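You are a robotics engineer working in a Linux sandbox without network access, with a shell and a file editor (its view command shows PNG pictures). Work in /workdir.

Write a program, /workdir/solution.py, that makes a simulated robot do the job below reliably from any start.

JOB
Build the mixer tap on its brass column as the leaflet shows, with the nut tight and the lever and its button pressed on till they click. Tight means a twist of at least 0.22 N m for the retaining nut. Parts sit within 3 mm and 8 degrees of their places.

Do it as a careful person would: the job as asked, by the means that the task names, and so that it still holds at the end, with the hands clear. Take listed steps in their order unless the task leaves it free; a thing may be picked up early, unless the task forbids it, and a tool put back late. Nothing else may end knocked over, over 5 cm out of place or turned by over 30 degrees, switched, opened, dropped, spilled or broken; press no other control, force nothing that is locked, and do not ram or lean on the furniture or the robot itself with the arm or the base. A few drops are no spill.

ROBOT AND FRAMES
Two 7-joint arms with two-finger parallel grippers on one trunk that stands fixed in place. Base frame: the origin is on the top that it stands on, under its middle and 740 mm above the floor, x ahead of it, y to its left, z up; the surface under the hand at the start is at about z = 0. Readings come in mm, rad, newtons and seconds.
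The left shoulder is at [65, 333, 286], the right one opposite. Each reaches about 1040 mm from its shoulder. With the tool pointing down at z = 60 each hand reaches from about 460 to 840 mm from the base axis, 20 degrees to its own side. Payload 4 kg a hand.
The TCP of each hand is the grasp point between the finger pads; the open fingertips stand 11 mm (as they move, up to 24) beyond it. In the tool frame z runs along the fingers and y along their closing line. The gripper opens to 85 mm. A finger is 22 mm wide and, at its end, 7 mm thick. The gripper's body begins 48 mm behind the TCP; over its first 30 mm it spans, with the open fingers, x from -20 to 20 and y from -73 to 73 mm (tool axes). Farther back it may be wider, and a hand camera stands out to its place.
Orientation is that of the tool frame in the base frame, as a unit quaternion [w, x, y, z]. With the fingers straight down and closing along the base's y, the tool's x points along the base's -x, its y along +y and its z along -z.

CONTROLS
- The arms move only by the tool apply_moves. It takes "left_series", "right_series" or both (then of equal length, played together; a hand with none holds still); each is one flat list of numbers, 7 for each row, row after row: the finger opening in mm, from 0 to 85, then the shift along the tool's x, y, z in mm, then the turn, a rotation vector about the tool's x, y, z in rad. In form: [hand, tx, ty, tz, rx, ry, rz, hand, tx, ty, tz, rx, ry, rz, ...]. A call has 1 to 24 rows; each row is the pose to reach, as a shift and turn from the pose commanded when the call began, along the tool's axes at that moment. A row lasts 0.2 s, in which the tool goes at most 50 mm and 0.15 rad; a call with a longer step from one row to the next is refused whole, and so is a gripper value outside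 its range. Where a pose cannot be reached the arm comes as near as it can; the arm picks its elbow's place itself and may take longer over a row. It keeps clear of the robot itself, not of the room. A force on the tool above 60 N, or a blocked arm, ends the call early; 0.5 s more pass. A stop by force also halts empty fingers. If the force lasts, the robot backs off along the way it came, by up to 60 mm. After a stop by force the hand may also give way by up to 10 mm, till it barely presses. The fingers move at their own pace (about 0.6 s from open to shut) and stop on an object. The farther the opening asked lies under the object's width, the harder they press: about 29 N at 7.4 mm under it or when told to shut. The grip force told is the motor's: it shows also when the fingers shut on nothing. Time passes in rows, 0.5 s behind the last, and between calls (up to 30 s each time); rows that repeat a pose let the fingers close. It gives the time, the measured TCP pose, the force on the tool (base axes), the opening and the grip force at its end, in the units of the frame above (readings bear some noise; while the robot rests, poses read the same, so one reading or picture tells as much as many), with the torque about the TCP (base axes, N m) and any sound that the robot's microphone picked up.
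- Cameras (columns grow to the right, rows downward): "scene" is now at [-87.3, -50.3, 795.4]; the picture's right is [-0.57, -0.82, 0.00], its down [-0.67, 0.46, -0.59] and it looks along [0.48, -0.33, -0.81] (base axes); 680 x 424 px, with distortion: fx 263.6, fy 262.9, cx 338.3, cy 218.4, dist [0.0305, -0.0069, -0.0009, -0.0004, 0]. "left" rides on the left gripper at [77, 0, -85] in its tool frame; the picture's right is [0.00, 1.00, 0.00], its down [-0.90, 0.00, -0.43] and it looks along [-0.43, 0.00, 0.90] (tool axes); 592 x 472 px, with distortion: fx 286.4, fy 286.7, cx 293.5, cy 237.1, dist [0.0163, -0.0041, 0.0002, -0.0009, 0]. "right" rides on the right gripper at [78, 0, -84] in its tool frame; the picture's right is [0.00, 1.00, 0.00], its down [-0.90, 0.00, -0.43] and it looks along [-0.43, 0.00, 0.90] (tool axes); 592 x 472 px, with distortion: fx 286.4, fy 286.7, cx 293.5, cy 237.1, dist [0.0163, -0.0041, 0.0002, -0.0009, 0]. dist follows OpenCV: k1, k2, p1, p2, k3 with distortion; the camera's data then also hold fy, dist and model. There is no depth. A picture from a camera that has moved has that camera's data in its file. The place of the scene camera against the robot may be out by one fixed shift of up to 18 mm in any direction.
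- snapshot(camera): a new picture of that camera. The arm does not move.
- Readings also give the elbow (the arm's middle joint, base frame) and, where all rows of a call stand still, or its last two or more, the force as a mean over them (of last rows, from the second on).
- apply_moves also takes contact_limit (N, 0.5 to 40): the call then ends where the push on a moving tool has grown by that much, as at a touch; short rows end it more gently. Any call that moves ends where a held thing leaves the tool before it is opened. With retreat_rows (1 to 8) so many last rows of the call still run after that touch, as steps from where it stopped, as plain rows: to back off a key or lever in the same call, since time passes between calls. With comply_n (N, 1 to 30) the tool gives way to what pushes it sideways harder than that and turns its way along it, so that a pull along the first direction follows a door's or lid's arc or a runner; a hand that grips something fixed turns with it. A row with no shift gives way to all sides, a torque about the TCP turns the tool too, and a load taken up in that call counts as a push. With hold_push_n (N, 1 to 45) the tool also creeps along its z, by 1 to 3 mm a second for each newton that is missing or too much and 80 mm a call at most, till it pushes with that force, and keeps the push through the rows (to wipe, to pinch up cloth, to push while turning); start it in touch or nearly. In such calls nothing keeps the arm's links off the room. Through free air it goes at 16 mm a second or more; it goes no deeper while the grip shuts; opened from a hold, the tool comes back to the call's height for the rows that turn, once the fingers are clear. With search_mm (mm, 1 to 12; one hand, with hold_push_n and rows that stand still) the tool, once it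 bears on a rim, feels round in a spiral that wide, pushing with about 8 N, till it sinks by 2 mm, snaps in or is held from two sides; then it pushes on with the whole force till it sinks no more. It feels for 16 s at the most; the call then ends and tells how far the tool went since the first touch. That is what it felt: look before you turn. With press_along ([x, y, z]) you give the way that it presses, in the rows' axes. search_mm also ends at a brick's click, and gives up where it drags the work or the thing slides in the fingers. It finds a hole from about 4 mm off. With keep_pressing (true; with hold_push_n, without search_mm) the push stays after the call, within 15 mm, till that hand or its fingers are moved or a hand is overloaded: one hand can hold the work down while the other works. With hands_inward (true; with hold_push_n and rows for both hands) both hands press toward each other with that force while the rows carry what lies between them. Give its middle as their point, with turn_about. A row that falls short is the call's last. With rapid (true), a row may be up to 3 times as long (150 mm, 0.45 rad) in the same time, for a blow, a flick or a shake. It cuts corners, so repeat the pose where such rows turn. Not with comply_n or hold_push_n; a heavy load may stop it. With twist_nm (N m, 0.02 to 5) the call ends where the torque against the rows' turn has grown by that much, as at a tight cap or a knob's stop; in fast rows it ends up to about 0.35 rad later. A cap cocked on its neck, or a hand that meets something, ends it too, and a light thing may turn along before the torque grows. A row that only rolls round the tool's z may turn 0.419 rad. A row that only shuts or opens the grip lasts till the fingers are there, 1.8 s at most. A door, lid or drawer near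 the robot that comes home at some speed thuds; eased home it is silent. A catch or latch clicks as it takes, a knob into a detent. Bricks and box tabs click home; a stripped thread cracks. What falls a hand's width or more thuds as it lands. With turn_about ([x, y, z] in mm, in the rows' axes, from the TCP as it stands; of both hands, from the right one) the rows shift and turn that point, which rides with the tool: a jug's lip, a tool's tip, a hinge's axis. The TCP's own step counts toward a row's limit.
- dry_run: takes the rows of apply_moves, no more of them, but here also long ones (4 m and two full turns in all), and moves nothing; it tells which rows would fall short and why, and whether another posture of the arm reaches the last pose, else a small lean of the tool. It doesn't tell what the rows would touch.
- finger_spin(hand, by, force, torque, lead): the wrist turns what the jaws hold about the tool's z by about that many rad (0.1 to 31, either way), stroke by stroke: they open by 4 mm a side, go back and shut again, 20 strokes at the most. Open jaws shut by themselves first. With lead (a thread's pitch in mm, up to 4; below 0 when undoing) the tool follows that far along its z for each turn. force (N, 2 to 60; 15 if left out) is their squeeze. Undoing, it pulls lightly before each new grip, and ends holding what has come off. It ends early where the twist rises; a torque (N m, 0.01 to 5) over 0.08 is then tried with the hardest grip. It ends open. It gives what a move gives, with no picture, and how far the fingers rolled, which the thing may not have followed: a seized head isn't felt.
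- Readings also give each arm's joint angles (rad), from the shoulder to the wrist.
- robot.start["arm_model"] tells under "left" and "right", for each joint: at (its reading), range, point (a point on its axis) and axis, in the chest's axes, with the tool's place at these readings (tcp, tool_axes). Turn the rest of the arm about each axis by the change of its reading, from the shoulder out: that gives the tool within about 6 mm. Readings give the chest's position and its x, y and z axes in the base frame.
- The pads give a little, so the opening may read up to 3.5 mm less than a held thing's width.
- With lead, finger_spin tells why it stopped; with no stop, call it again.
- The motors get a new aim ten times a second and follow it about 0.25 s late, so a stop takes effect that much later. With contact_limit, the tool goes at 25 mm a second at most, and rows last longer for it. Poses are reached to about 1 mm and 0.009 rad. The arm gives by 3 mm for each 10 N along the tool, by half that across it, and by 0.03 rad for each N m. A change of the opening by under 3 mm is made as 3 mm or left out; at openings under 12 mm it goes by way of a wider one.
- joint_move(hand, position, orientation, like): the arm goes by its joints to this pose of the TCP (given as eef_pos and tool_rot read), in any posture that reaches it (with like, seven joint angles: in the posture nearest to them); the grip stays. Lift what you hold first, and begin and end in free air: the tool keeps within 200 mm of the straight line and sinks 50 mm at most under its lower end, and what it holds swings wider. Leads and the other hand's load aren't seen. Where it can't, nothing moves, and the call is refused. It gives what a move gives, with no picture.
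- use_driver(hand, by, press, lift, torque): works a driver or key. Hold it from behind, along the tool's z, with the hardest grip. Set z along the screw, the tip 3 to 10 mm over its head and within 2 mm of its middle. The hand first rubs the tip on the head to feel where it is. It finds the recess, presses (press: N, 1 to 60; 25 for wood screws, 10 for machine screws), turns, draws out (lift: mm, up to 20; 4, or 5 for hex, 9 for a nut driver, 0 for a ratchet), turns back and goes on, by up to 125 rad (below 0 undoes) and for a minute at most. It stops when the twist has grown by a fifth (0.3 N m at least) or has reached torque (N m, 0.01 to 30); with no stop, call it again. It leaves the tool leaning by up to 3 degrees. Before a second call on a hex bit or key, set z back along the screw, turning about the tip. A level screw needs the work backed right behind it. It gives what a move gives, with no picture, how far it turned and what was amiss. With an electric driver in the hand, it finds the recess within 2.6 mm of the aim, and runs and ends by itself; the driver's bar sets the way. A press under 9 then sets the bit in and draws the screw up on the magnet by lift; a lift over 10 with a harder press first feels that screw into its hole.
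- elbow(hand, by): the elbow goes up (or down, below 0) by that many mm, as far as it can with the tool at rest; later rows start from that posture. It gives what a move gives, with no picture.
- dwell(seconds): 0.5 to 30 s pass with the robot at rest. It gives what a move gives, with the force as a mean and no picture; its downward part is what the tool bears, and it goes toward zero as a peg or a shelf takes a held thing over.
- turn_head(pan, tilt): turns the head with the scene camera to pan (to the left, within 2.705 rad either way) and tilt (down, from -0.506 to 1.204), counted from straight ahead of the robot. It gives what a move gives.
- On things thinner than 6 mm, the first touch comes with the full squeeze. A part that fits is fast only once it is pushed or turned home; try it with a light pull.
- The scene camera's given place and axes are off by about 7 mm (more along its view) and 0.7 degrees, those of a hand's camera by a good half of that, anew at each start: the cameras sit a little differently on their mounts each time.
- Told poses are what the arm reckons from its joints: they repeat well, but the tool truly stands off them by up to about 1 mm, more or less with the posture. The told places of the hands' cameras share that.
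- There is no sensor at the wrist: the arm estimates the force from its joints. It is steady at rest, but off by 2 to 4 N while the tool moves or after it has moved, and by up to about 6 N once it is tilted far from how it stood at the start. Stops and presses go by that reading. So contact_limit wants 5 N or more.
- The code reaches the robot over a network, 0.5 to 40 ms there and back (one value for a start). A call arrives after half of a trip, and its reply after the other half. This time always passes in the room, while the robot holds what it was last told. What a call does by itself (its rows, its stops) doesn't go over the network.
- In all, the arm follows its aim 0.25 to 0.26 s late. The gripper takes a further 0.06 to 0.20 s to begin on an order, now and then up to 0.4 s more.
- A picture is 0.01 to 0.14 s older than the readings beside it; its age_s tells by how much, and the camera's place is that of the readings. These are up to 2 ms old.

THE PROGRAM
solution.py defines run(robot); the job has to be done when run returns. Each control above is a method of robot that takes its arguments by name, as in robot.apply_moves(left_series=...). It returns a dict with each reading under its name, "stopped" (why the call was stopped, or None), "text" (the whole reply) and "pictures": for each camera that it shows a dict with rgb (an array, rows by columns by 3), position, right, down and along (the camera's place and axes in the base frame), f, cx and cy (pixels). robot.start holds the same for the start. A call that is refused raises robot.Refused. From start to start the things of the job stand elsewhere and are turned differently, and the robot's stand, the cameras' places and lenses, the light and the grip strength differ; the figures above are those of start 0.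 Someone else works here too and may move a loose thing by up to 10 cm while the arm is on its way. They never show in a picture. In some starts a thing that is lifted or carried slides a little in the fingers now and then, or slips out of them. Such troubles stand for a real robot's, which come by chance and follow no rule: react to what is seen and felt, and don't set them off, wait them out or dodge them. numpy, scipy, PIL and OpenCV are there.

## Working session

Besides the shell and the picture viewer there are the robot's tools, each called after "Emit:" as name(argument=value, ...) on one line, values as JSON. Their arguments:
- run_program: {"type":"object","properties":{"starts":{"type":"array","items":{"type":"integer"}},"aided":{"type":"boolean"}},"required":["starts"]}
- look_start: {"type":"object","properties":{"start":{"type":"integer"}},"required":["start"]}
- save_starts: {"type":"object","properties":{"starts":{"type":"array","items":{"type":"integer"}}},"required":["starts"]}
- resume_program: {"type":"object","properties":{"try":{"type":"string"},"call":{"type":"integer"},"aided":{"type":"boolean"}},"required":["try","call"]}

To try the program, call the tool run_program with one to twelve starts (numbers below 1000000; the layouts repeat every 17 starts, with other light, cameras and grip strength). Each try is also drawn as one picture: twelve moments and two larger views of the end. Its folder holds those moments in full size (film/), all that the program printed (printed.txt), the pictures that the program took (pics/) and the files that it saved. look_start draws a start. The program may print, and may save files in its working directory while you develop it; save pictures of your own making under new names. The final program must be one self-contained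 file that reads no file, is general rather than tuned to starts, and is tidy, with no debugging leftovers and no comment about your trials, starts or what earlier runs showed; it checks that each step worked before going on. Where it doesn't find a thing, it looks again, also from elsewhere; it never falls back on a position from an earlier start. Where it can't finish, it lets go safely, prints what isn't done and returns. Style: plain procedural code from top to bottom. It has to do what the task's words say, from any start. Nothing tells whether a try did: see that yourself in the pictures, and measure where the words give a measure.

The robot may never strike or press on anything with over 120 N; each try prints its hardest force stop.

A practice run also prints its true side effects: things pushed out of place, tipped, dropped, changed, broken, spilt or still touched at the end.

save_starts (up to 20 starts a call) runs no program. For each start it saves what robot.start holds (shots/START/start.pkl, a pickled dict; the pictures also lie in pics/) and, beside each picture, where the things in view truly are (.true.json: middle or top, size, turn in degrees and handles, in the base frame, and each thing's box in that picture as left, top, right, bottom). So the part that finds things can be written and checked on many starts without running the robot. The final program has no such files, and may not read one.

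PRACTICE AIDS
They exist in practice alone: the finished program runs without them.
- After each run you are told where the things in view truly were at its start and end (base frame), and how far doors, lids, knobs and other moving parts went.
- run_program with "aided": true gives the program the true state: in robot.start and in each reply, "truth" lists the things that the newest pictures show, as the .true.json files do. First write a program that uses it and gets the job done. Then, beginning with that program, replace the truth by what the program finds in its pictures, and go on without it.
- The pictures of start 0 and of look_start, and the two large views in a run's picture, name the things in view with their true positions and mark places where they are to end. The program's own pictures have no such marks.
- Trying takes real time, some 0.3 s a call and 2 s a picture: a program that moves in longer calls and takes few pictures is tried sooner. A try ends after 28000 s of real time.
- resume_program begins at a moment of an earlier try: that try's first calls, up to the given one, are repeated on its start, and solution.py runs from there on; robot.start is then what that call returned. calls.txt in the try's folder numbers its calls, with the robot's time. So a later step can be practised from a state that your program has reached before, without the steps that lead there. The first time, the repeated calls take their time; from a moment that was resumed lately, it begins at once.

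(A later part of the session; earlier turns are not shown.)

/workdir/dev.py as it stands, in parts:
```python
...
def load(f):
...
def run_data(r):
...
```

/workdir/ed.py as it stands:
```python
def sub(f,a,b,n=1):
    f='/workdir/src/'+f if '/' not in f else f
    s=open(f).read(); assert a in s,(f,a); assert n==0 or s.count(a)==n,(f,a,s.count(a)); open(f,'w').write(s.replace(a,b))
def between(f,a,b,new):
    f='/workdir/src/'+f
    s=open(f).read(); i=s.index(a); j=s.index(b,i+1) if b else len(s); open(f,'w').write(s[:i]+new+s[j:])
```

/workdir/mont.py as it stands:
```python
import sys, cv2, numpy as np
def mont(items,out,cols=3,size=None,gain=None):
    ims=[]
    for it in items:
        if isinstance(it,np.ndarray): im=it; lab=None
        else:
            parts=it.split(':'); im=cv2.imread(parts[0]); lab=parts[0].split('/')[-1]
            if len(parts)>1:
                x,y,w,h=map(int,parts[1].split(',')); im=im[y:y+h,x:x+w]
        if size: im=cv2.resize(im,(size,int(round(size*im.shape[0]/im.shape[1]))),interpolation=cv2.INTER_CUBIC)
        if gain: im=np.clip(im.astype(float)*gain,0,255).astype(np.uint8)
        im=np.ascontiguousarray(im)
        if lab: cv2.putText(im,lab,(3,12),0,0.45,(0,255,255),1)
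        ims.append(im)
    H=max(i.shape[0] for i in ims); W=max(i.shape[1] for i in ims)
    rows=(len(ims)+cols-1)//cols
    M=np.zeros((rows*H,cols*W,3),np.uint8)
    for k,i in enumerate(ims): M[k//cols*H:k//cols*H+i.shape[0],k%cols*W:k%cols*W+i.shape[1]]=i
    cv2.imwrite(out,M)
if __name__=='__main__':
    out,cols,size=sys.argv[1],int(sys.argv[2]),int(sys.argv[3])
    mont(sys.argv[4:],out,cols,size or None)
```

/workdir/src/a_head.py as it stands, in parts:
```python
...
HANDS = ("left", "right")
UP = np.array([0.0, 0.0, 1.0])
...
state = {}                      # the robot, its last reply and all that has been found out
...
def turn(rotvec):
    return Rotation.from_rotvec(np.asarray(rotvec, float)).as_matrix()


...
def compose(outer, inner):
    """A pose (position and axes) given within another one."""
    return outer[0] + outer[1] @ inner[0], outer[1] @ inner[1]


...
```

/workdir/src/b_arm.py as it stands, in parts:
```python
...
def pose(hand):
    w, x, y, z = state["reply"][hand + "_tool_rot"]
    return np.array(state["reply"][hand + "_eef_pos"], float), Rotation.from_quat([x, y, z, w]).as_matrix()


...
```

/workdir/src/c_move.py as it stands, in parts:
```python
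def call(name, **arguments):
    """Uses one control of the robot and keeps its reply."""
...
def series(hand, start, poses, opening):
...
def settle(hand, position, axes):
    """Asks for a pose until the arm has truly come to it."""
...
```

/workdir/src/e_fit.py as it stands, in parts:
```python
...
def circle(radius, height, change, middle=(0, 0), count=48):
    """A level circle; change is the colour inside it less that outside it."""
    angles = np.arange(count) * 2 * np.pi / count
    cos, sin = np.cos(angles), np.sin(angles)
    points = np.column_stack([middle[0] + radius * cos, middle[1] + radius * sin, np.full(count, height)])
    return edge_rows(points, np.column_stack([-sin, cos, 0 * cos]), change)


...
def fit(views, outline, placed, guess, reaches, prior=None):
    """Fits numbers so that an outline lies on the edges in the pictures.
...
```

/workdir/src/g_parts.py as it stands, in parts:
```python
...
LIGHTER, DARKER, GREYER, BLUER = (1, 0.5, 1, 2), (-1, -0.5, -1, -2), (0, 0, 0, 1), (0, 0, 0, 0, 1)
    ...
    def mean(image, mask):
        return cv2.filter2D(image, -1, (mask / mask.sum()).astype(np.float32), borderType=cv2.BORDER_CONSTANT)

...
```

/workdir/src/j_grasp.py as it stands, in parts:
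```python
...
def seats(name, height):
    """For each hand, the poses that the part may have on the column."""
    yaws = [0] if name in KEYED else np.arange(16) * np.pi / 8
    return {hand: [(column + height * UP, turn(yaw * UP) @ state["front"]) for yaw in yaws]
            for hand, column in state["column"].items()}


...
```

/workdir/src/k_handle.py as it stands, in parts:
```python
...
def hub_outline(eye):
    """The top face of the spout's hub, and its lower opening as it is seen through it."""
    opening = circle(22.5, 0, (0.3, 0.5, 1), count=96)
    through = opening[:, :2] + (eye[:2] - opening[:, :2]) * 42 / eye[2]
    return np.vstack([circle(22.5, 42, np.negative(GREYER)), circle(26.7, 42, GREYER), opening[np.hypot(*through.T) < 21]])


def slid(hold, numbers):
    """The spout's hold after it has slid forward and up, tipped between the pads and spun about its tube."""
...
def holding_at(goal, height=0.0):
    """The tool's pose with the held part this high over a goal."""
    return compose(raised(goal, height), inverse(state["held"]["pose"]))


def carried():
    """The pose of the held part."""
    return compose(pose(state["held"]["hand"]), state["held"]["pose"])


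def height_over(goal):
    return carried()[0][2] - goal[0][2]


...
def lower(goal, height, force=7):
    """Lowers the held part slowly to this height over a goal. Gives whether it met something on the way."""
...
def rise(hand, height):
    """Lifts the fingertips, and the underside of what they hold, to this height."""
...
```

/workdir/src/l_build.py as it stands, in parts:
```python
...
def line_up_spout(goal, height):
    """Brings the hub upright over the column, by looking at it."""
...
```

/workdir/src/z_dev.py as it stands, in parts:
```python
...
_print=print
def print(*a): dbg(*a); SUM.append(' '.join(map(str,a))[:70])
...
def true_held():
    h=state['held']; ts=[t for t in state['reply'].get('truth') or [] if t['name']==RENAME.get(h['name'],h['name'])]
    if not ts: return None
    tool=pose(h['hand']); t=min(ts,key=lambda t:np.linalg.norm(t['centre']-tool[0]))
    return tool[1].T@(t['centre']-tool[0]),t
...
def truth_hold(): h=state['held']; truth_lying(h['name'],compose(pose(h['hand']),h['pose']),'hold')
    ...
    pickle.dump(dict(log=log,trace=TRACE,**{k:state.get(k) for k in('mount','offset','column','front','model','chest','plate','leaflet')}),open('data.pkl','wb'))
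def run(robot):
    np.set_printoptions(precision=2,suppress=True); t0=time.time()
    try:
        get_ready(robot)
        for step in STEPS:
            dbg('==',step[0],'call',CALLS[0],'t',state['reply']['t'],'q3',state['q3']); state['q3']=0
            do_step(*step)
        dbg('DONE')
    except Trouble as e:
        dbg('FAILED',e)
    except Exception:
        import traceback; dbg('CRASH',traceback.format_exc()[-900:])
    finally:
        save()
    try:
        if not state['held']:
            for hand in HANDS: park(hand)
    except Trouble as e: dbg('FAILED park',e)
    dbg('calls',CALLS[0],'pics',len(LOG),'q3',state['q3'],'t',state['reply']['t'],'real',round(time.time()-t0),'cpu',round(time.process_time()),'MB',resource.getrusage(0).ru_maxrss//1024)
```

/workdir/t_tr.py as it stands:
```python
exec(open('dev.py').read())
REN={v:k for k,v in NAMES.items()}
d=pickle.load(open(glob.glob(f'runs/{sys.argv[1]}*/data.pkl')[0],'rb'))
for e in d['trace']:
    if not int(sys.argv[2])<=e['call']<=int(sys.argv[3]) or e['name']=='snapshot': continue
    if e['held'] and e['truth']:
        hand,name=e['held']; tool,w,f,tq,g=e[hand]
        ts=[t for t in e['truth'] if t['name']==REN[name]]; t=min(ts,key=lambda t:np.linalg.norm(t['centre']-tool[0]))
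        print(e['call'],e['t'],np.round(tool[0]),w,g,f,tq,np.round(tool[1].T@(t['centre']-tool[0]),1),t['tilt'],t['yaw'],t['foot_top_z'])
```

```bash
cd /workdir && cat mk.sh; head -30 src/t3lib.py; sed -n 1,30p src/t4.py; python t_tr.py 030_start144 450 512; sed -n 445,475p runs/030_start144/calls.txt | cut -c1-150
```

```text
#!/bin/bash
# usage: mk.sh main [layout]
cd /workdir
cat src/[a-s]_*.py src/$1.py > solution.py
if [ -n "$2" ]; then python3 - <<P
import pickle,glob
R=sorted(glob.glob('/workdir/runs/00[89]_*/data.pkl'),key=lambda f:int(f.split('start')[1].split('/')[0]))
t=pickle.load(open(R[$2],'rb'))['truth']
s=open('solution.py').read().replace('__TRUE__',repr(t)); open('solution.py','w').write(s)
P
fi
python3 -c "import ast;ast.parse(open('/workdir/solution.py').read())"
import pickle
LOG=[]; TRUTH={}
def tr():
    seen={}
    for t in state['reply'].get('truth',[]) or []: seen.setdefault(t['name'],[]).append(t)
    return seen
def shot(c,tag):
    v=look(c); v['tag']=tag; v['truth']=state['reply'].get('truth'); LOG.append(v); return v
def tip(w): return float(np.interp(w,[0,25,45,65,85],[24.1,23.9,21.7,17.6,10.8]))
def settle(hand,p,A):
    for _ in range(3):
        q,B=pose(hand)
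        if np.linalg.norm(q-p)<0.35 and np.linalg.norm(rotvec(A@B.T))<0.006: break
        follow(hand,[(p,A)]*2)
    return np.round(pose(hand)[0]-p,1)
def st(h): 
    r=state['reply']; return f"F{np.round(r[h+'_contact_force'],0)} T{np.round(r[h+'_torque'],2)} w{r[h+'_width']} g{r[h+'_grip_force']} {r.get('heard') or ''} {(r['stopped'] or '')[:25]}"
# name: width, tip height, yaws
P={'foot ring':(57,1.5),'glide ring':(56,1.5),'swivel spout':(21,17),'mixer cartridge':(9,49),'retaining nut':(51,8),'limiter ring':(33,1.5),'cover dome':(58,12),'tap lever':(42,6),'cover button':(18,8)}
def part_pose(t):
    n=t['name']; c=np.array(t['centre'],float); A=turn(np.radians(t['yaw']-90)*UP)
    if n=='swivel spout': A=A@turn([0,np.radians(t['tilt']),0]); return c-A@[73,0,39.5],A
    c[2]=t['foot_top_z'][0]
    if n=='tap lever': c=c-37*A[:,0]
    if n=='mixer cartridge': c=c-2*A[:,0]
    return c,A
def plan(n,p,A,hands):
    w,low=P[n]; best=None
    yaws={'swivel spout':[np.pi],'mixer cartridge':[0,np.pi/2,np.pi,-np.pi/2],'tap lever':[0,np.pi]}.get(n,np.arange(24)*np.pi/12)
    for h in hands:
import pickle
LOG=[]; TRUTH={}
def tr():
    seen={}
    for t in state['reply'].get('truth',[]) or []: seen.setdefault(t['name'],[]).append(t)
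    return seen
def shot(c,tag):
    v=look(c); v['tag']=tag; v['truth']=state['reply'].get('truth'); LOG.append(v); return v
def tip(w): return float(np.interp(w,[0,25,45,65,85],[24.1,23.9,21.7,17.6,10.8]))
def settle(hand,p,A):
    for _ in range(3):
        q,B=pose(hand)
        if np.linalg.norm(q-p)<0.35 and np.linalg.norm(rotvec(A@B.T))<0.006: break
        follow(hand,[(p,A)]*2)
    return np.round(pose(hand)[0]-p,1)
def st(h): 
    r=state['reply']; return f"F{np.round(r[h+'_contact_force'],0)} T{np.round(r[h+'_torque'],2)} w{r[h+'_width']} g{r[h+'_grip_force']} {r.get('heard') or ''} {(r['stopped'] or '')[:25]}"
# name: width, tip height, yaws
P={'foot ring':(57,1.5),'glide ring':(56,1.5),'swivel spout':(21,17),'mixer cartridge':(9,49),'retaining nut':(51,8),'limiter ring':(33,1.5),'cover dome':(58,12),'tap lever':(42,6),'cover button':(18,5)}
def part_pose(t):
    n=t['name']; c=np.array(t['centre'],float); A=turn(np.radians(t['yaw']-90)*UP)
    if n=='swivel spout': A=A@turn([0,np.radians(t['tilt']),0]); return c-A@[73,0,39.5],A
    c[2]=t['foot_top_z'][0]
    if n=='tap lever': c=c-37*A[:,0]
    if n=='mixer cartridge': c=c-2*A[:,0]
    return c,A
def plan(n,p,A,hands):
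    w,low=P[n]; best=None
    yaws={'swivel spout':[np.pi],'mixer cartridge':[0,np.pi/2,np.pi,-np.pi/2],'tap lever':[0,np.pi]}.get(n,np.arange(24)*np.pi/12)
    for h in hands:
450 797.5 [247. -34. 104.] 42.0 39.2 [0.4, 0.6, -1.4] [-0.22, 0.0, -0.04] [-38.9   0.1  11.5] 0 0.0 [75.0, 109.0]
452 801.8 [ 387. -434.  195.] 42.0 39.7 [0.6, 1.2, -1.4] [-0.15, 0.01, -0.19] [-38.3  -0.4  11.4] 0 -90.0 [167.0, 201.0]
453 802.7 [ 386. -434.  189.] 42.0 39.4 [0.9, 0.9, -1.0] [-0.13, 0.04, 0.24] [-38.5  -0.4  11.7] 0 -90.0 [160.0, 194.0]
454 803.6 [ 386. -435.  189.] 42.0 39.6 [0.4, 0.6, -1.7] [-0.12, 0.13, 0.03] [-38.3  -0.6  11.5] 0 -91.0 [161.0, 195.0]
455 806.3 [ 387. -435.  177.] 42.0 39.5 [1.0, 0.3, -1.7] [-0.19, 0.14, 0.13] [-38.6   0.4  11.1] 0 -90.0 [148.0, 183.0]
457 807.5 [ 387. -434.  198.] 42.0 40.0 [-0.2, 0.7, -2.2] [-0.15, -0.05, -0.1] [-38.7  -0.4  11.3] 1 -90.0 [169.0, 204.0]
458 808.4 [ 388. -434.  189.] 42.0 39.6 [-0.2, 1.5, -1.3] [-0.32, -0.08, 0.16] [-37.8   0.2  11.6] 0 -91.0 [161.0, 195.0]
459 809.3 [ 388. -434.  190.] 42.0 39.4 [0.1, 1.6, -1.5] [-0.28, -0.03, -0.06] [-37.9   0.5  11.7] 0 -90.0 [161.0, 195.0]
460 810.3 [ 388. -434.  189.] 42.0 40.1 [0.2, 1.6, -1.5] [-0.29, -0.02, -0.07] [-38.1  -0.6  11.9] 0 -90.0 [160.0, 194.0]
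461 812.7 [ 388. -434.  178.] 42.0 39.1 [0.5, 0.7, 0.1] [0.05, 0.0, 0.03] [-38.5  -0.3  11.3] 0 -91.0 [150.0, 184.0]
463 813.9 [ 388. -435.  199.] 42.0 40.0 [0.9, 0.4, -1.6] [-0.03, 0.11, -0.12] [-38.5  -0.5  11.8] 0 -91.0 [170.0, 204.0]
464 815.1 [ 384. -434.  189.] 42.0 39.4 [2.0, 0.8, -0.6] [-0.07, 0.39, -0.09] [-38.3  -0.3  10.9] 0 -91.0 [160.0, 195.0]
465 817.6 [ 385. -434.  179.] 42.0 39.8 [2.3, 0.6, 0.0] [-0.23, 0.02, -0.02] [-38.   -0.   11.1] 1 -90.0 [149.0, 184.0]
467 818.8 [ 385. -435.  198.] 42.0 39.2 [-0.3, 1.9, -1.4] [-0.27, -0.11, -0.07] [-38.6   0.1  11.3] 0 -90.0 [170.0, 204.0]
468 819.7 [ 386. -433.  188.] 42.0 39.5 [0.3, 2.0, -0.3] [-0.36, 0.02, 0.08] [-37.9   0.3  11.4] 0 -90.0 [160.0, 194.0]
469 820.7 [ 386. -432.  189.] 42.0 39.7 [0.3, 2.2, -0.7] [-0.29, 0.15, 0.1] [-38.6   0.3  11.9] 0 -91.0 [160.0, 195.0]
470 821.6 [ 386. -433.  190.] 42.0 39.2 [0.9, 2.1, -1.1] [-0.43, 0.08, -0.07] [-37.7   0.3  11.9] 0 -90.0 [161.0, 196.0]
471 824.1 [ 386. -434.  179.] 42.0 39.7 [0.4, -0.7, 0.6] [-0.38, 0.04, -0.01] [-38.6  -0.4  11.5] 0 -91.0 [150.0, 184.0]
473 825.3 [ 386. -433.  198.] 42.0 39.8 [-0.2, 1.5, -1.9] [-0.41, 0.01, -0.01] [-38.4   0.2  11.5] 0 -91.0 [169.0, 203.0]
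474 826.3 [ 386. -436.  189.] 42.0 40.2 [0.7, 1.8, -1.3] [-0.12, 0.0, 0.07] [-38.   -0.1  11.3] 0 -90.0 [161.0, 195.0]
475 827.2 [ 386. -436.  189.] 42.0 40.0 [1.1, 2.2, -1.6] [-0.23, -0.01, 0.02] [-38.   -0.1  11. ] 0 -90.0 [160.0, 195.0]
476 828.2 [ 387. -437.  190.] 42.0 39.2 [1.0, 2.2, -1.7] [-0.4, 0.11, 0.05] [-38.   -0.4  11.6] 0 -91.0 [161.0, 195.0]
477 830.8 [ 386. -435.  178.] 42.0 39.3 [3.2, 3.0, -2.4] [-0.18, 0.18, 0.02] [-38.2  -0.5  11.5] 0 -90.0 [149.0, 183.0]
479 832.0 [ 386. -436.  198.] 42.0 39.9 [0.4, 1.0, -2.8] [-0.14, 0.08, -0.16] [-37.7   0.3  12. ] 0 -90.0 [169.0, 204.0]
481 835.8 [ 239. -614.   98.] 42.0 39.7 [0.8, 0.4, -1.3] [-0.1, 0.08, 0.13] [-38.6  -0.1  11.2] 0 -150.0 [70.0, 104.0]
482 836.6 [ 241. -614.   63.] 42.0 40.4 [0.4, 1.6, -0.1] [-0.29, 0.06, 0.09] [-38.2  -0.3  11.4] 0 -150.0 [35.0, 69.0]
483 841.1 [ 240. -615.   30.] 42.0 39.8 [0.5, 1.1, -0.1] [-0.31, 0.16, 0.06] [-38.3  -0.5  11.1] 0 -150.0 [1.0, 36.0]
484 842.5 [ 240. -615.   28.] 42.0 39.5 [0.5, 1.5, 1.2] [-0.32, -0.01, 0.02] [-38.    0.1  11. ] 0 -150.0 [0.0, 34.0]
485 843.8 [ 240. -615.   28.] 54.0 0.1 [0.5, 1.1, 0.7] [-0.32, -0.04, 0.03] [-38.    0.1  11. ] 0 -150.0 [0.0, 34.0]
498 860.4 [ 239. -615.  103.] 42.0 39.5 [2.6, 1.3, -0.8] [-0.26, 0.26, 0.05] [-38.    0.1  11.6] 0 -151.0 [75.0, 109.0]
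500 863.9 [ 386. -434.  195.] 42.0 40.1 [-0.4, 0.1, -1.1] [-0.24, -0.2, 0.13] [-37.3  -0.1  10.9] 0 -91.0 [166.0, 201.0]
501 864.9 [ 385. -435.  189.] 42.0 39.6 [0.4, 0.5, -0.6] [-0.08, 0.11, 0.09] [-37.4  -0.2  11.3] 0 -90.0 [161.0, 195.0]
502 865.8 [ 386. -434.  189.] 42.0 39.5 [0.2, 0.1, -1.5] [-0.09, -0.09, 0.09] [-38.1  -0.1  11.7] 0 -91.0 [160.0, 195.0]
503 869.7 [ 386. -435.  165.] 42.0 39.3 [-0.2, 0.6, 0.8] [-0.03, -0.16, 0.13] [-37.6  -0.5  11.4] 0 -91.0 [137.0, 171.0]
504 871.1 [ 386. -435.  165.] 54.0 0.0 [-0.4, 0.6, 0.1] [-0.04, -0.18, 0.14] [-37.6  -0.5  11.4] 0 -91.0 [137.0, 171.0]
445 788.3 s snapshot
446 792.5 s apply_moves
447 793.5 s apply_moves
448 794.4 s apply_moves
449 795.8 s apply_moves
450 797.5 s apply_moves
451 797.6 s dry_run
452 801.8 s apply_moves
453 802.7 s apply_moves
454 803.6 s apply_moves
455 806.3 s apply_moves
456 806.3 s snapshot
457 807.5 s apply_moves
458 808.4 s apply_moves
459 809.3 s apply_moves
460 810.3 s apply_moves
461 812.7 s apply_moves
462 812.8 s snapshot
463 813.9 s apply_moves
464 815.1 s apply_moves
465 817.6 s apply_moves
466 817.6 s snapshot
467 818.8 s apply_moves
468 819.7 s apply_moves
469 820.7 s apply_moves
470 821.6 s apply_moves
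471 824.1 s apply_moves
472 824.2 s snapshot
473 825.3 s apply_moves
474 826.3 s apply_moves
475 827.2 s apply_moves
```

```bash
cd /workdir && python - <<'E'
s=open('src/z_dev.py').read()
head=s[:s.index('def run(robot)')]
open('src/z_lib.py','w').write(head+'''
def restore(robot,folder,built,top,held=None):
    np.set_printoptions(precision=2,suppress=True)
    d=pickle.load(open('/workdir/runs/'+folder+'/data.pkl','rb'))
    state.update(robot=robot,reply=robot.start,opening=dict.fromkeys(HANDS,85.0),bench={},parked=dict.fromkeys(HANDS,True),built=built,top=top,held=None,clicks=0,doubts=[],views=[],q3=0,
        **{k:d[k] for k in('mount','offset','column','front','model','chest','plate','leaflet')})
    state['bad grips']=[]; state['poor eyes']=[]
    if held:
        v=[v for v in d['log'] if v.get('held') and v['call']<=held][-1] if held>0 else [v for v in d['log'] if v.get('held') and v['call']>=-held][0]
        state['held']={k:v['held'][k] for k in('hand','name','pose')}; h=state['held']['hand']; state['opening'][h]=0; state['parked'][h]=False
    return d
def st(h):
    r=state['reply']; return f"F{np.round(r[h+'_contact_force'],0)} T{np.round(r[h+'_torque'],2)} w{r[h+'_width']} {r.get('heard') or ''} {(r['stopped'] or '')[:200]}"
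''')
open('src/y1.py','w').write(open('src/z_lib.py').read()+'''
def run(robot):
    restore(robot,'030_start144',['spout'],152,-455); hand=state['held']['hand']
    goal=seats('lever',137.4)[hand][0]; entry=152-137.4
    for off in ((0,0),(1.5,0),(0,-2),(-2,1),(2,2)):
        aim=(goal[0]+[*off,0],goal[1])
        settle(hand,*holding_at(aim,entry+9)); t=lower(aim,-3); h=height_over(goal); t0=state['reply']['t']
        if h>9:
            p0=pose(hand)[0]
            r=call('apply_moves',**series(hand,pose(hand),[pose(hand)]*4,0),hold_push_n=10,search_mm=4)
            _print(off,'touch',round(h,1),'->',round(height_over(goal),1),np.round(carried()[0]-goal[0],1),'dt',round(r['t']-t0,1),st(hand)); _print(r['text'][:600] if off in((0,0),(1.5,0)) else {k:v for k,v in r.items() if k not in('text','pictures','truth') and not k.startswith(('left','right','chest'))})
        else: _print(off,'in',h)
        truth_hold(); rise(hand,166)
''')
E
./mk.sh y1
```

```text
(no output)
```

Emit:
resume_program(try="030_start144", call=454, aided=true)

```text
start 144: the program ran to its end; ended at 860 s after 28 calls; force stops 0; side effects: mixer lever is still touched; picture: runs/031_start144/film.png
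truly, at the start (base frame, mm): foot ring middle [233.0, -24.0, 6.0], turned 83.0 degrees; glide ring middle [222.0, -267.0, 4.0], turned 75.0 degrees; swivel spout middle [471.0, -146.0, 36.0], turned 104.0 degrees; glide ring middle [278.0, -747.0, 4.0], turned -131.0 degrees; mixer cartridge middle [406.0, -698.0, 35.0], turned 65.0 degrees; limiter ring middle [226.0, -105.0, 5.0], turned 65.0 degrees; cover dome middle [379.0, -618.0, 22.0], turned -73.0 degrees; retaining nut middle [262.0, -591.0, 15.0], turned -61.0 degrees; tap lever middle [223.0, -428.0, 17.0], turned -2.0 degrees; cover button middle [162.0, -711.0, 8.0], turned 74.0 degrees; leaflet middle [627.0, -433.0, 133.0], turned -92.0 degrees; spout rest middle [421.0, -138.0, 23.0], turned 14.0 degrees; filter cartridge middle [285.0, 135.0, 48.0], turned 25.0 degrees; filter cartridge middle [355.0, 205.0, 48.0], turned 50.0 degrees
truly, at the end (base frame, mm): foot ring middle [385.0, -435.0, 26.0], turned -27.0 degrees; glide ring middle [385.0, -435.0, 87.0], turned 12.0 degrees; swivel spout middle [312.0, -443.0, 78.0], turned -83.0 degrees; glide ring middle [386.0, -434.0, 36.0], turned -132.0 degrees; mixer cartridge middle [383.0, -435.0, 117.0], turned -90.0 degrees; limiter ring middle [385.0, -434.0, 126.0], turned -2.0 degrees; cover dome middle [384.0, -435.0, 112.0], turned -46.0 degrees; retaining nut middle [385.0, -435.0, 106.0], turned -34.0 degrees; tap lever middle [348.0, -435.0, 186.0], turned -90.0 degrees; cover button middle [162.0, -711.0, 8.0], turned 74.0 degrees; filter housing middle [395.0, 397.0, 93.0], turned -90.0 degrees; stained cartridge middle [395.0, 397.0, 82.0], turned -10.0 degrees; leaflet middle [627.0, -433.0, 133.0], turned -92.0 degrees;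 filter housing middle [395.0, 492.0, 93.0], turned -90.0 degrees; stained cartridge middle [395.0, 492.0, 82.0], turned -10.0 degrees; filter cartridge middle [355.0, 205.0, 48.0], turned 50.0 degrees
d): it sank and bears again, or is held from two sides; the commanded pose is now the measured one
t: 823.4
left_eef_pos: [390.7, 330.1, 330.0]
left_tool_rot: [0.001, 1.0, -0.001, 0.001]
left_contact_force: [-1.2, 1.3, -0.7]
left_mean force: [-1.2, 1.28, -0.73]
left_torque: [-0.15, -0.12, 0.07]
left_width: 85.1
left_grip_force: 0.0
left_joint angles: [0.424, 0.047, 0.457, 1.742, -0.024, 1.356, 0.038]
left_elbow: [82.8, 325.9, 705.9]
right_eef_pos: [386.4, -435.3, 165.9]
right_tool_rot: [-0.004, 1.0, 0.009, 0.005]
right_contact_force: [0.6, 1.2, 0.6]
right_mean force: [-1.73, 0.7, 5.65]
right_torque: [-0.2, -0.05, -0.06]
right_width: 42.0
right_grip_force: 39.1
right_joint angles: [0.066, 0.
(0, -2) touch 11.7 -> 0.3 [ 0.5 -0.5  0.3] dt 8.3 F[-0.  1.  1.] T[-0.34  0.14  0.04] w42.0  stopped in row 4 (right hand): it sank and bears again, or is held from two sides; the commanded pose is now the measured one
{'stopped': 'stopped in row 4 (right hand): it sank and bears again, or is held from two sides; the commanded pose is now the measured one', 't': 838.2, 'the right tool went since the first touch': [0.2, 0.6, 0.2], 'head pan, tilt': [-0.67, 1.014], 'stopped in row 4 (right hand)': 'it sank and bears again, or is held from two sides; the commanded pose is now the measured one'}
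(-2, 1) touch 13.2 -> 0.1 [-0.2 -0.   0.1] dt 3.9 F[1. 0. 1.] T[-0.02  0.05  0.21] w42.0  stopped in row 4 (right hand): it sank and bears again, or is held from two sides; the commanded pose is now the measured one
{'stopped': 'stopped in row 4 (right hand): it sank and bears again, or is held from two sides; the commanded pose is now the measured one', 't': 848.5, 'the right tool went since the first touch': [0.8, -0.8, -12.7], 'head pan, tilt': [-0.67, 1.014], 'stopped in row 4 (right hand)': 'it sank and bears again, or is held from two sides; the commanded pose is now the measured one'}
(2, 2) touch 13.6 -> 0.2 [ 0.3 -0.2  0.2] dt 4.0 F[-0.  1.  1.] T[-0.19 -0.16  0.11] w42.0  stopped in row 4 (right hand): it sank and bears again, or is held from two sides; the commanded pose is now the measured one
{'stopped': 'stopped in row 4 (right hand): it sank and bears again, or is held from two sides; the commanded pose is now the measured one', 't': 858.8, 'the right tool went since the first touch': [-1.8, -1.5, -13.4], 'head pan, tilt': [-0.67, 1.014], 'stopped in row 4 (right hand)': 'it sank and bears again, or is held from two sides; the commanded pose is now the measured one'}
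```

```bash
cd /workdir && cat runs/031_start144/printed.txt | grep touch | cut -c1-200; python t_tr.py 030_start140 170 198
```

```text
(1.5, 0) touch 13.3 -> 0.3 [ 0.4 -0.6  0.3] dt 7.7 F[1. 1. 1.] T[-0.2  -0.05 -0.06] w42.0  stopped in row 4 (right hand): it sank and bears again, or is held from two sides; the commanded pose is now 
(0, -2) touch 11.7 -> 0.3 [ 0.5 -0.5  0.3] dt 8.3 F[-0.  1.  1.] T[-0.34  0.14  0.04] w42.0  stopped in row 4 (right hand): it sank and bears again, or is held from two sides; the commanded pose is no
{'stopped': 'stopped in row 4 (right hand): it sank and bears again, or is held from two sides; the commanded pose is now the measured one', 't': 838.2, 'the right tool went since the first touch': [0
(-2, 1) touch 13.2 -> 0.1 [-0.2 -0.   0.1] dt 3.9 F[1. 0. 1.] T[-0.02  0.05  0.21] w42.0  stopped in row 4 (right hand): it sank and bears again, or is held from two sides; the commanded pose is now t
{'stopped': 'stopped in row 4 (right hand): it sank and bears again, or is held from two sides; the commanded pose is now the measured one', 't': 848.5, 'the right tool went since the first touch': [0
(2, 2) touch 13.6 -> 0.2 [ 0.3 -0.2  0.2] dt 4.0 F[-0.  1.  1.] T[-0.19 -0.16  0.11] w42.0  stopped in row 4 (right hand): it sank and bears again, or is held from two sides; the commanded pose is now
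{'stopped': 'stopped in row 4 (right hand): it sank and bears again, or is held from two sides; the commanded pose is now the measured one', 't': 858.8, 'the right tool went since the first touch': [-
176 277.3 [343. 264. 120.] 21.2 31.0 [-0.2, 0.2, -2.2] [0.11, -0.04, -0.14] [-14.    0.2   8.6] 18 -109.0 [42.0, 179.0]
178 280.3 [328. -34. 166.] 21.2 30.8 [1.4, 1.8, -2.5] [-0.11, 0.23, -0.02] [-14.    0.6   9.3] 5 -91.0 [111.0, 209.0]
180 281.5 [327. -34. 155.] 21.2 31.4 [0.5, 0.6, -2.2] [-0.1, -0.12, -0.04] [-13.4   0.7   9.2] 2 -90.0 [108.0, 193.0]
181 282.4 [327. -34. 156.] 21.2 30.5 [1.2, 0.4, -2.1] [-0.05, -0.1, -0.06] [-14.1   0.7   9.5] 2 -90.0 [107.0, 193.0]
182 283.3 [326. -34. 156.] 21.2 30.4 [1.7, 0.6, -2.4] [0.08, -0.05, -0.32] [-14.3  -0.1   9.7] 2 -90.0 [108.0, 193.0]
184 284.3 [327. -35. 156.] 21.2 30.7 [1.9, 0.5, -2.4] [0.04, 0.07, -0.13] [-14.3   0.6   9.5] 3 -90.0 [105.0, 195.0]
185 285.2 [327. -34. 156.] 21.2 31.2 [1.5, 0.1, -2.2] [0.05, 0.15, -0.11] [-14.2   0.8   9.6] 3 -90.0 [106.0, 195.0]
186 286.1 [326. -34. 156.] 21.2 30.4 [1.4, 0.0, -2.7] [0.09, -0.05, -0.17] [-14.3  -0.1   8.7] 3 -90.0 [106.0, 195.0]
187 287.1 [327. -35. 151.] 21.2 30.8 [0.5, 1.1, -1.1] [-0.2, -0.05, -0.2] [-14.2   0.1   9.4] 3 -91.0 [100.0, 190.0]
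188 288.0 [327. -34. 151.] 21.2 30.9 [0.5, 1.0, -1.9] [-0.08, -0.05, -0.05] [-14.1   0.4   9.5] 3 -90.0 [101.0, 190.0]
189 290.7 [326. -34. 134.] 21.2 30.3 [1.4, -0.5, -2.3] [0.16, 0.03, -0.01] [-14.3   0.7   9.3] 3 -90.0 [83.0, 173.0]
191 293.5 [326. -34. 116.] 21.2 30.5 [0.6, -0.7, -1.2] [0.15, -0.18, -0.06] [-13.6  -0.1   9.4] 3 -91.0 [66.0, 155.0]
193 296.2 [327. -34. 104.] 21.2 30.3 [0.2, -0.3, -1.5] [-0.02, -0.01, -0.04] [-14.2   0.5   9.1] 2 -90.0 [55.0, 143.0]
194 297.6 [327. -35. 104.] 21.2 30.6 [0.8, 0.0, -1.9] [-0.04, 0.11, 0.04] [-14.2   0.3   9. ] 2 -90.0 [55.0, 143.0]
195 299.3 [327. -34. 104.] 21.2 30.9 [1.1, 0.5, -1.5] [0.01, 0.04, 0.0] [-14.2  -0.3   8.8] 2 -90.0 [55.0, 143.0]
196 300.6 [327. -35. 104.] 37.3 0.0 [0.9, 0.4, 0.5] [0.02, 0.05, -0.03] [-13.8  -0.2   9.5] 2 -90.0 [54.0, 142.0]
```

```bash
cd /workdir && export OMP_NUM_THREADS=1 && cat > t_hub.py <<'E'
exec(open('dev.py').read())
for f in sorted(glob.glob('runs/0[23]*/data.pkl')):
    r=f.split('/')[1]
    if int(r[:3])<26: continue
    d=run_data(r)
    seated=[t for v in d['log'][-3:] for t in v['truth'] or [] if t['name']=='swivel spout']
    print(r,'seated',seated and (seated[-1]['tilt'],seated[-1]['foot_top_z'],seated[-1]['centre']))
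    for v in d['log']:
        if v['tag']!='spout held': continue
        hold=v['held']['pose']; t=[t for t in v['truth'] if t['name']=='swivel spout'][0]
        out=[]
        for rad in (22.5,22,21.5):
            def ho(eye):
                opening = circle(rad, 0, (0.3, 0.5, 1), count=96)
                through = opening[:, :2] + (eye[:2] - opening[:, :2]) * 42 / eye[2]
                return np.vstack([circle(22.5, 42, np.negative(GREYER)), circle(26.7, 42, GREYER), opening[np.hypot(*through.T) < 21]])
            n,met=fit([v],ho,lambda values,_:(*compose(v['tool'],slid(hold,values)),None),np.zeros(4),(20,12,8,5,3,2,2),(5,5,.15,.15))
            p,A=compose(v['tool'],slid(hold,n))
            c=p+A@[73,0,39.5]
            out.append(f"{np.degrees(-A[2,0]):5.1f} {np.degrees(A[2,1]):4.1f} {np.round(c-t['centre'],1)} {met:.2f}")
        print('  z',round(p[2]),'true',t['tilt'],np.diff(t['foot_top_z']),' | '.join(out))
E
python t_hub.py
```

```text
029_start112 seated (2, [35.0, 121.0], [311.0, -386.0, 78.0])
  z 122 true 1 [84.]  -0.6  0.4 [1.3 0.  1.2] 0.66 |  -1.2  0.5 [ 1.2 -0.1  1.9] 0.59 |  -1.7  0.6 [ 1.2 -0.2  2.6] 0.55
  z 89 true 2 [86.]   0.6 -0.8 [1.4 0.1 0.7] 0.38 |  -4.8 -0.7 [ 1.4 -1.5  8.4] 0.27 |  -6.3 -1.4 [ 0.7 -1.5  8.7] 0.29
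  z 72 true 2 [86.]   1.8 -0.2 [ 1.1  0.1 -1.2] 0.57 |   1.3 -0.2 [ 1.1 -0.  -0.6] 0.56 |   0.7 -0.4 [ 1.2 -0.2  0.1] 0.52
029_start115 seated (2, [35.0, 121.0], [311.0, -432.0, 78.0])
  z 121 true 1 [84.]  -0.6  0.9 [1.5 0.2 0.5] 0.45 |  -1.1  0.9 [1.5 0.3 1. ] 0.52 |  -1.6  1.0 [1.4 0.4 1.7] 0.47
  z 111 true 3 [88.]  -0.1 -1.0 [0.9 0.5 1.2] 0.58 |  -0.7 -0.9 [0.9 0.6 1.9] 0.50 |  -1.4 -0.7 [0.8 0.7 2.3] 0.43
  z 87 true 2 [87.]  -6.3  2.3 [0.2 0.7 5.9] 0.31 |  -7.2  2.2 [0.2 0.8 6.7] 0.28 |  -7.9  1.3 [0.4 1.  7.4] 0.22
  z 71 true 2 [87.]   0.0  0.0 [0.8 0.4 1.9] 0.48 |  -0.5  0.1 [0.7 0.6 2.5] 0.46 |  -1.3  0.8 [0.4 0.6 2.5] 0.47
029_start116 seated (2, [35.0, 121.0], [312.0, -536.0, 78.0])
  z 122 true 2 [86.]  -3.9  0.4 [ 1.2 -0.1  1.4] 0.50 |  -4.8  0.7 [ 1.2 -0.   2. ] 0.47 |  -5.5  0.8 [ 1.2 -0.   2.6] 0.46
  z 111 true 2 [87.]   0.5 -0.1 [-0.1 -0.5  0.7] 0.51 |  -0.9 -0.2 [ 0.2 -0.5  1.8] 0.44 |  -1.7 -0.2 [ 0.3 -0.5  2.5] 0.42
  z 89 true 2 [85.]  -5.6 -0.3 [0.9 0.5 7. ] 0.40 |  -6.5 -0.3 [1.  0.5 8.1] 0.39 |  -9.1 -0.2 [ 1.3  0.5 10.8] 0.34
  z 72 true 2 [85.]   2.5  0.3 [ 0.8  0.5 -1.5] 0.46 |   2.1  0.4 [ 0.8  0.5 -1.1] 0.43 |   1.3  0.4 [ 0.7  0.5 -0.4] 0.43
029_start118 seated (2, [35.0, 121.0], [311.0, -34.0, 78.0])
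  z 122 true 1 [82.]   0.2  1.5 [0.6 0.5 1.6] 0.40 |   1.3  1.2 [ 0.9  1.  -1. ] 0.36 |   1.9  1.2 [ 0.8  1.1 -1.7] 0.36
  z 88 true 1 [80.]   3.6 -1.2 [ 0.3  1.1 -5. ] 0.35 |   3.2 -1.2 [ 0.3  1.  -4.5] 0.33 |   4.3 -1.2 [ 0.3  1.4 -6. ] 0.31
  z 71 true 1 [82.]  -2.4 -1.7 [0.8 0.2 3.8] 0.37 |  -1.6 -1.7 [0.8 0.5 2.7] 0.40 |  -0.8 -1.6 [0.8 0.7 1.6] 0.44
030_start138 seated (2, [35.0, 121.0], [311.0, -135.0, 78.0])
  z 121 true 1 [84.]  -1.1 -0.1 [-0.3 -0.1  1.6] 0.51 |  -1.7 -0.1 [-0.4 -0.1  2.2] 0.42 |  -2.4  0.1 [-0.5 -0.1  2.7] 0.41
  z 112 true 2 [88.]  -0.1  0.1 [-0.4 -0.2  1.8] 0.46 |  -0.8  0.2 [-0.5 -0.1  2.3] 0.41 |  -1.4  0.3 [-0.6 -0.1  2.8] 0.45
  z 88 true 2 [87.]  -6.7  0.9 [-0.6  0.2  8.7] 0.46 |  -7.5  0.9 [-0.5  0.2  9.5] 0.39 |  -8.1  0.8 [-0.5  0.2 10.2] 0.36
  z 74 true 2 [88.]   3.9  0.4 [-0.2 -0.5 -2.5] 0.38 |   3.8  0.4 [-0.3 -0.5 -2.3] 0.39 |   3.7  0.4 [-0.3 -0.5 -2.3] 0.39
030_start139 seated (2, [35.0, 121.0], [311.0, -486.0, 78.0])
  z 123 true 3 [90.]  -4.6 -0.9 [ 0.4 -0.6  0.6] 0.56 |  -4.9 -1.2 [ 0.5 -0.6  1.3] 0.51 |  -5.7 -1.3 [ 0.6 -0.6  2.1] 0.46
  z 112 true 2 [86.]   0.2  0.3 [1.1 0.3 0.4] 0.50 |  -0.4 -0.1 [1.1 0.3 1. ] 0.50 |  -1.1 -0.1 [1.1 0.3 1.7] 0.46
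  z 89 true 2 [85.]  -5.8 -0.3 [1.  0.2 7. ] 0.42 |  -6.6 -0.3 [1.3 0.2 8. ] 0.44 |  -7.5 -0.4 [1.4 0.2 8.9] 0.44
  z 73 true 2 [86.]   3.7 -0.7 [ 1.1  0.2 -3. ] 0.44 |   3.2 -0.6 [ 1.   0.2 -2.4] 0.43 |   2.6 -0.7 [ 1.   0.2 -1.8] 0.44
030_start140 seated (2, [35.0, 121.0], [311.0, -36.0, 78.0])
  z 126 true 5 [98.]   3.4 -0.9 [0.4 0.5 1.5] 0.49 |   2.9 -0.8 [0.3 0.5 2.2] 0.50 |   2.3 -0.7 [0.2 0.5 2.9] 0.44
  z 111 true 2 [85.]  -0.9  0.7 [ 0.8 -0.1  1.6] 0.42 |  -1.5  1.2 [ 0.8 -0.1  2.2] 0.45 |  -2.2  1.3 [ 0.7 -0.   2.8] 0.44
  z 89 true 3 [90.]  -5.8 -0.1 [0.2 0.7 7.7] 0.50 |  -6.4 -0.1 [0.3 0.7 8.5] 0.51 |  -6.9 -0.1 [0.3 0.7 9.1] 0.46
  z 73 true 3 [89.]   3.5 -0.1 [ 0.3 -0.2 -1.5] 0.33 |   3.5 -0.1 [ 0.3 -0.2 -1.6] 0.33 |   3.4 -0.1 [ 0.3 -0.2 -1.5] 0.34
030_start142 seated (2, [35.0, 121.0], [311.0, 67.0, 78.0])
  z 123 true 5 [91.]   1.2  6.9 [ 0.3 -0.2 -0.1] 0.32 |   1.4  6.9 [ 0.3 -0.2 -0.2] 0.42 |   1.3  7.0 [ 0.4 -0.1  0. ] 0.41
  z 112 true 3 [85.]   0.2  0.4 [ 0.8 -0.1  0.6] 0.46 |   0.4  0.3 [ 0.8 -0.1  0.4] 0.56 |   0.4  0.4 [ 0.8 -0.1  0.5] 0.53
  z 89 true 3 [85.]  -1.9  1.1 [0.8 0.6 1.6] 0.36 |  -2.7  1.2 [0.8 0.8 2.4] 0.35 |  -3.8  1.5 [1.  1.1 3.6] 0.34
  z 72 true 3 [85.]   1.7 -0.2 [ 0.9 -0.8 -2. ] 0.55 |   1.0 -0.2 [ 0.8 -0.6 -1.3] 0.56 |   0.4 -0.1 [ 0.8 -0.5 -0.7] 0.55
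030_start143 seated (2, [35.0, 121.0], [311.0, 65.0, 78.0])
  z 124 true 3 [88.]   0.7 -1.0 [ 1.  -0.3  0.8] 0.63 |   0.6 -0.8 [ 0.9 -0.2  1.1] 0.59 |  -0.2 -0.6 [0.9 0.1 1.9] 0.54
  z 89 true 2 [86.]  -2.2  1.7 [0.4 0.5 2.8] 0.36 |  -1.8  1.6 [0.3 0.4 2.4] 0.32 |   0.4  1.4 [ 0.4 -0.5  0.2] 0.38
  z 72 true 2 [84.]  -0.3  0.5 [ 0.7 -0.8  1.2] 0.48 |  -0.7  0.5 [ 0.6 -0.7  1.6] 0.45 |  -0.5  0.5 [ 0.7 -0.7  1.4] 0.42
030_start144 seated (2, [35.0, 121.0], [312.0, -443.0, 78.0])
  z 124 true 4 [95.]   2.3  1.4 [1.4 0.3 1.3] 0.53 |   1.7  1.3 [1.4 0.1 2.1] 0.50 |   0.9  1.2 [ 1.5 -0.1  3.2] 0.50
  z 112 true 2 [85.]   0.1  0.4 [ 0.8 -0.1  0.4] 0.45 |  -0.5  0.3 [ 0.9 -0.2  1.2] 0.48 |  -1.2  0.2 [ 1.  -0.4  2.1] 0.47
  z 90 true 2 [86.]  -2.0 -1.1 [ 2.1 -1.   3.3] 0.43 |  -2.7 -1.2 [ 2.3 -1.3  4.4] 0.45 |  -3.4 -1.3 [ 2.4 -1.5  5.3] 0.48
  z 73 true 1 [85.]   2.0  0.4 [ 2.1  0.1 -1.5] 0.38 |   1.3  0.4 [ 2.1 -0.1 -0.6] 0.39 |   1.6  0.4 [ 2.1 -0.  -1. ] 0.42
```

```bash
cd /workdir && export OMP_NUM_THREADS=1 && cat > t_hub.py <<'E'
exec(open('dev.py').read())
R={}
for f in sorted(glob.glob('runs/0[23]*/data.pkl')):
    r=f.split('/')[1]
    if int(r[:3])<26 or int(r[:3])==31: continue
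    d=run_data(r)
    for v in d['log']:
        if v['tag']!='spout held': continue
        hold=v['held']['pose']; t=[t for t in v['truth'] if t['name']=='swivel spout'][0]
        if compose(v['tool'],hold)[0][2]<105: continue
        true=(np.diff(t['foot_top_z'])[0]-80)/3.2
        for rad,z in ((22.5,0),(23,0),(23.5,0),(24,0),(24.5,0),(22.5,2),(22.5,4),(23,2)):
            def ho(eye):
                opening = circle(rad, z, (0.3, 0.5, 1), count=96)
                through = opening[:, :2] + (eye[:2] - opening[:, :2]) * (42-z) / (eye[2]-z)
                return np.vstack([circle(22.5, 42, np.negative(GREYER)), circle(26.7, 42, GREYER), opening[np.hypot(*through.T) < 21]])
            n,met=fit([v],ho,lambda values,_:(*compose(v['tool'],slid(hold,values)),None),np.zeros(4),(20,12,8,5,3,2,2),(5,5,.15,.15))
            p,A=compose(v['tool'],slid(hold,n))
            c=p+A@[73,0,39.5]
            if t['tilt']<4 and np.degrees(-A[2,0])>-3: R.setdefault((rad,z),[]).append([np.degrees(-A[2,0])-true,*(c-t['centre']),met])
for k,v in R.items(): print(k,len(v),np.mean(v,0),np.std(v,0))
E
python t_hub.py
```

```text
(22.5, 0) 12 [-1.85  0.67  0.03  1.04  0.5 ] [0.59 0.59 0.3  0.51 0.08]
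(23, 0) 12 [-1.32  0.74 -0.06  0.54  0.52] [0.44 0.72 0.35 0.69 0.09]
(23.5, 0) 13 [-1.12  0.74 -0.09 -0.09  0.5 ] [1.01 0.73 0.34 0.89 0.07]
(24, 0) 14 [-0.96  0.7  -0.17 -0.74  0.49] [1.72 0.69 0.41 1.31 0.05]
(24.5, 0) 14 [-0.46  0.75 -0.21 -1.27  0.47] [1.81 0.66 0.49 1.78 0.05]
(22.5, 2) 13 [-0.99  0.72 -0.09 -0.15  0.52] [0.97 0.69 0.34 0.75 0.11]
(22.5, 4) 14 [-0.34  0.77 -0.17 -1.41  0.48] [1.72 0.65 0.44 1.34 0.09]
(23, 2) 14 [-0.91  0.7  -0.15 -0.82  0.49] [1.7  0.69 0.4  1.07 0.06]
```

```bash
cd /workdir && python - <<'E'
from ed import *
sub('src/k_handle.py','opening = circle(22.5, 0, (0.3, 0.5, 1), count=96)','opening = circle(23.3, 0, (0.3, 0.5, 1), count=96)')
open('src/y1.py','w').write(open('src/z_lib.py').read()+'''
def tt():
    t=true_held()[1]; return f"true tilt {t['tilt']} ext {t['foot_top_z'][1]-t['foot_top_z'][0]} cz {t['centre'][2]:.1f} in hand {np.round(true_held()[0],1)}"
def run(robot):
    restore(robot,'030_start140',[],98,-179); hand=state['held']['hand']
    goal=seats('spout',40)[hand][0]; entry=58
    goal=compose(goal,compose((21*UP,turn([0,-0.015,0])),(-21*UP,np.eye(3))))
    for off in ((0,0),(1.5,0),(0,-1.5),(-1.5,0),(1,1.3)):
        aim=(goal[0]+[*off,0],goal[1])
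        line_up_spout(goal,entry+14); settle(hand,*holding_at(goal,entry+9)); _print(off,tt())
        lower(goal,entry-8); settle(hand,*holding_at(aim,entry-8))
        t=lower(aim,-8); h=height_over(goal); t0=state['reply']['t']; _print('  touch',round(h,1),tt())
        if h>3:
            r=call('apply_moves',**series(hand,pose(hand),[pose(hand)]*4,0),hold_push_n=10,search_mm=3,press_along=(-pose(hand)[1][2]).tolist())
            _print('  ->',round(height_over(goal),1),np.round(carried()[0]-goal[0],1),'dt',round(r['t']-t0,1),st(hand)[:150],tt())
        rise(hand,112)
''')
E
./mk.sh y1
```

```text
(no output)
```

Emit:
resume_program(try="030_start140", call=178, aided=true)

```text
start 140: the program ran to its end; ended at 393 s after 68 calls; force stops 0; side effects: mixer spout is still touched; picture: runs/032_start140/film.png
truly, at the start (base frame, mm): foot ring middle [225.0, -218.0, 6.0], turned 0.0 degrees; glide ring middle [203.0, 57.0, 4.0], turned 95.0 degrees; swivel spout middle [331.0, 266.0, 36.0], turned -109.0 degrees; glide ring middle [506.0, -309.0, 4.0], turned -163.0 degrees; mixer cartridge middle [205.0, -80.0, 35.0], turned 62.0 degrees; limiter ring middle [163.0, 129.0, 5.0], turned -20.0 degrees; cover dome middle [312.0, -168.0, 22.0], turned 91.0 degrees; retaining nut middle [269.0, -332.0, 15.0], turned 142.0 degrees; tap lever middle [447.0, -195.0, 17.0], turned 2.0 degrees; cover button middle [373.0, -264.0, 8.0], turned -27.0 degrees; spout rest middle [400.0, 225.0, 23.0], turned -4.0 degrees; leaflet middle [611.0, -11.0, 133.0], turned -87.0 degrees
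truly, at the end (base frame, mm): foot ring middle [385.0, -35.0, 26.0], turned 45.0 degrees; glide ring middle [386.0, -35.0, 36.0], turned 138.0 degrees; swivel spout middle [312.0, -34.0, 150.0], turned -92.0 degrees; glide ring middle [506.0, -309.0, 4.0], turned -163.0 degrees; mixer cartridge middle [205.0, -80.0, 35.0], turned 62.0 degrees; limiter ring middle [163.0, 129.0, 5.0], turned -20.0 degrees; cover dome middle [312.0, -168.0, 22.0], turned 91.0 degrees; retaining nut middle [269.0, -332.0, 15.0], turned 142.0 degrees; tap lever middle [447.0, -195.0, 17.0], turned 2.0 degrees; cover button middle [373.0, -264.0, 8.0], turned -27.0 degrees; leaflet middle [611.0, -11.0, 133.0], turned -87.0 degrees; spout rest middle [400.0, 225.0, 23.0], turned -4.0 degrees
(0, 0) true tilt 1 ext 82.0 cz 147.0 in hand [-14.4   0.4   8.9]
  touch -0.4 true tilt 1 ext 83.0 cz 79.0 in hand [-14.2   0.7   9.7]
(1.5, 0) true tilt 1 ext 81.0 cz 147.0 in hand [-13.6   0.5   9.4]
  touch 40.5 true tilt 0 ext 80.0 cz 121.0 in hand [-13.6   0.6   9. ]
  -> -0.8 [ 1.  -0.3 -0.8] dt 4.5 F[ 0.  0. -0.] T[-0.08 -0.07 -0.12] w21.2  stopped in row 4 (left hand): it sank and bears again, or is held from two sides; the commanded pose is now true tilt 2 ext 86.0 cz 78.0 in hand [-14.5   0.    9.4]
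(0, -1.5) true tilt 0 ext 80.0 cz 147.0 in hand [-14.1   0.6   9.4]
  touch -1.3 true tilt 1 ext 85.0 cz 79.0 in hand [-14.5   0.2   9.4]
(-1.5, 0) true tilt 2 ext 83.0 cz 147.0 in hand [-13.8   0.7   9.3]
  touch 38.3 true tilt 8 ext 106.0 cz 116.0 in hand [-13.5   0.4  12.1]
  -> 37.2 [-2.9 -0.1 37.2] dt 7.7 F[ 2. -1.  0.] T[-0.22 -0.13  0.08] w21.2  stopped in row 4 (left hand): it sank and bears again, or is held from two sides; the commanded pose is now true tilt 8 ext 108.0 cz 116.0 in hand [-13.8   0.1  11.5]
(1, 1.3) true tilt 0 ext 80.0 cz 147.0 in hand [-13.    0.5  11.4]
  touch 40.9 true tilt 1 ext 81.0 cz 120.0 in hand [-13.4  -0.2  12. ]
  -> -2.4 [-0.8 -0.2 -2.4] dt 20.5 F[-3.  7.  7.] T[-0.31 -0.17  0.25] w21.2   true tilt 2 ext 86.0 cz 78.0 in hand [-13.6  -0.3  11.5]
```

```bash
cd /workdir && cat mont.py; ls runs/029_start119/pics | sed -n '55,200p' | grep png | tr '\n' ' '; python - <<'E'
import cv2,glob
from mont import mont
fs=sorted(glob.glob('runs/029_start119/pics/*.png'))
sel=[f for f in fs if int(f.split('/')[-1][:3]) in (122,)or 180<int(f.split('/')[-1][:3])<235]
ims=[]
for f in sel[:12]:
    im=cv2.imread(f); cv2.putText(im,f.split('/')[-1],(5,22),0,0.8,(0,255,255),2); ims.append(im)
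mont(ims,'v/a.png',4,480)
E
```

```text
import sys, cv2, numpy as np
def mont(items,out,cols=3,size=None,gain=None):
    ims=[]
    for it in items:
        if isinstance(it,np.ndarray): im=it; lab=None
        else:
            parts=it.split(':'); im=cv2.imread(parts[0]); lab=parts[0].split('/')[-1]
            if len(parts)>1:
                x,y,w,h=map(int,parts[1].split(',')); im=im[y:y+h,x:x+w]
        if size: im=cv2.resize(im,(size,int(round(size*im.shape[0]/im.shape[1]))),interpolation=cv2.INTER_CUBIC)
        if gain: im=np.clip(im.astype(float)*gain,0,255).astype(np.uint8)
        im=np.ascontiguousarray(im)
        if lab: cv2.putText(im,lab,(3,12),0,0.45,(0,255,255),1)
        ims.append(im)
    H=max(i.shape[0] for i in ims); W=max(i.shape[1] for i in ims)
    rows=(len(ims)+cols-1)//cols
    M=np.zeros((rows*H,cols*W,3),np.uint8)
    for k,i in enumerate(ims): M[k//cols*H:k//cols*H+i.shape[0],k%cols*W:k%cols*W+i.shape[1]]=i
    cv2.imwrite(out,M)
if __name__=='__main__':
    out,cols,size=sys.argv[1],int(sys.argv[2]),int(sys.argv[3])
    mont(sys.argv[4:],out,cols,size or None)
155_right.png 159_right.png 162_right.png 167_right.png 170_right.png 173_right.png 178_right.png 182_right.png 185_right.png 188_right.png 193_right.png 199_right.png 203_right.png 208_right.png 214_right.png 221_right.png 228_right.png 231_right.png 235_right.png 239_right.png 243_right.png 246_right.png 251_right.png 254_right.png 257_right.png 260_right.png 264_right.png 267_right.png 270_right.png 275_right.png 281_right.png 284_right.png 
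```

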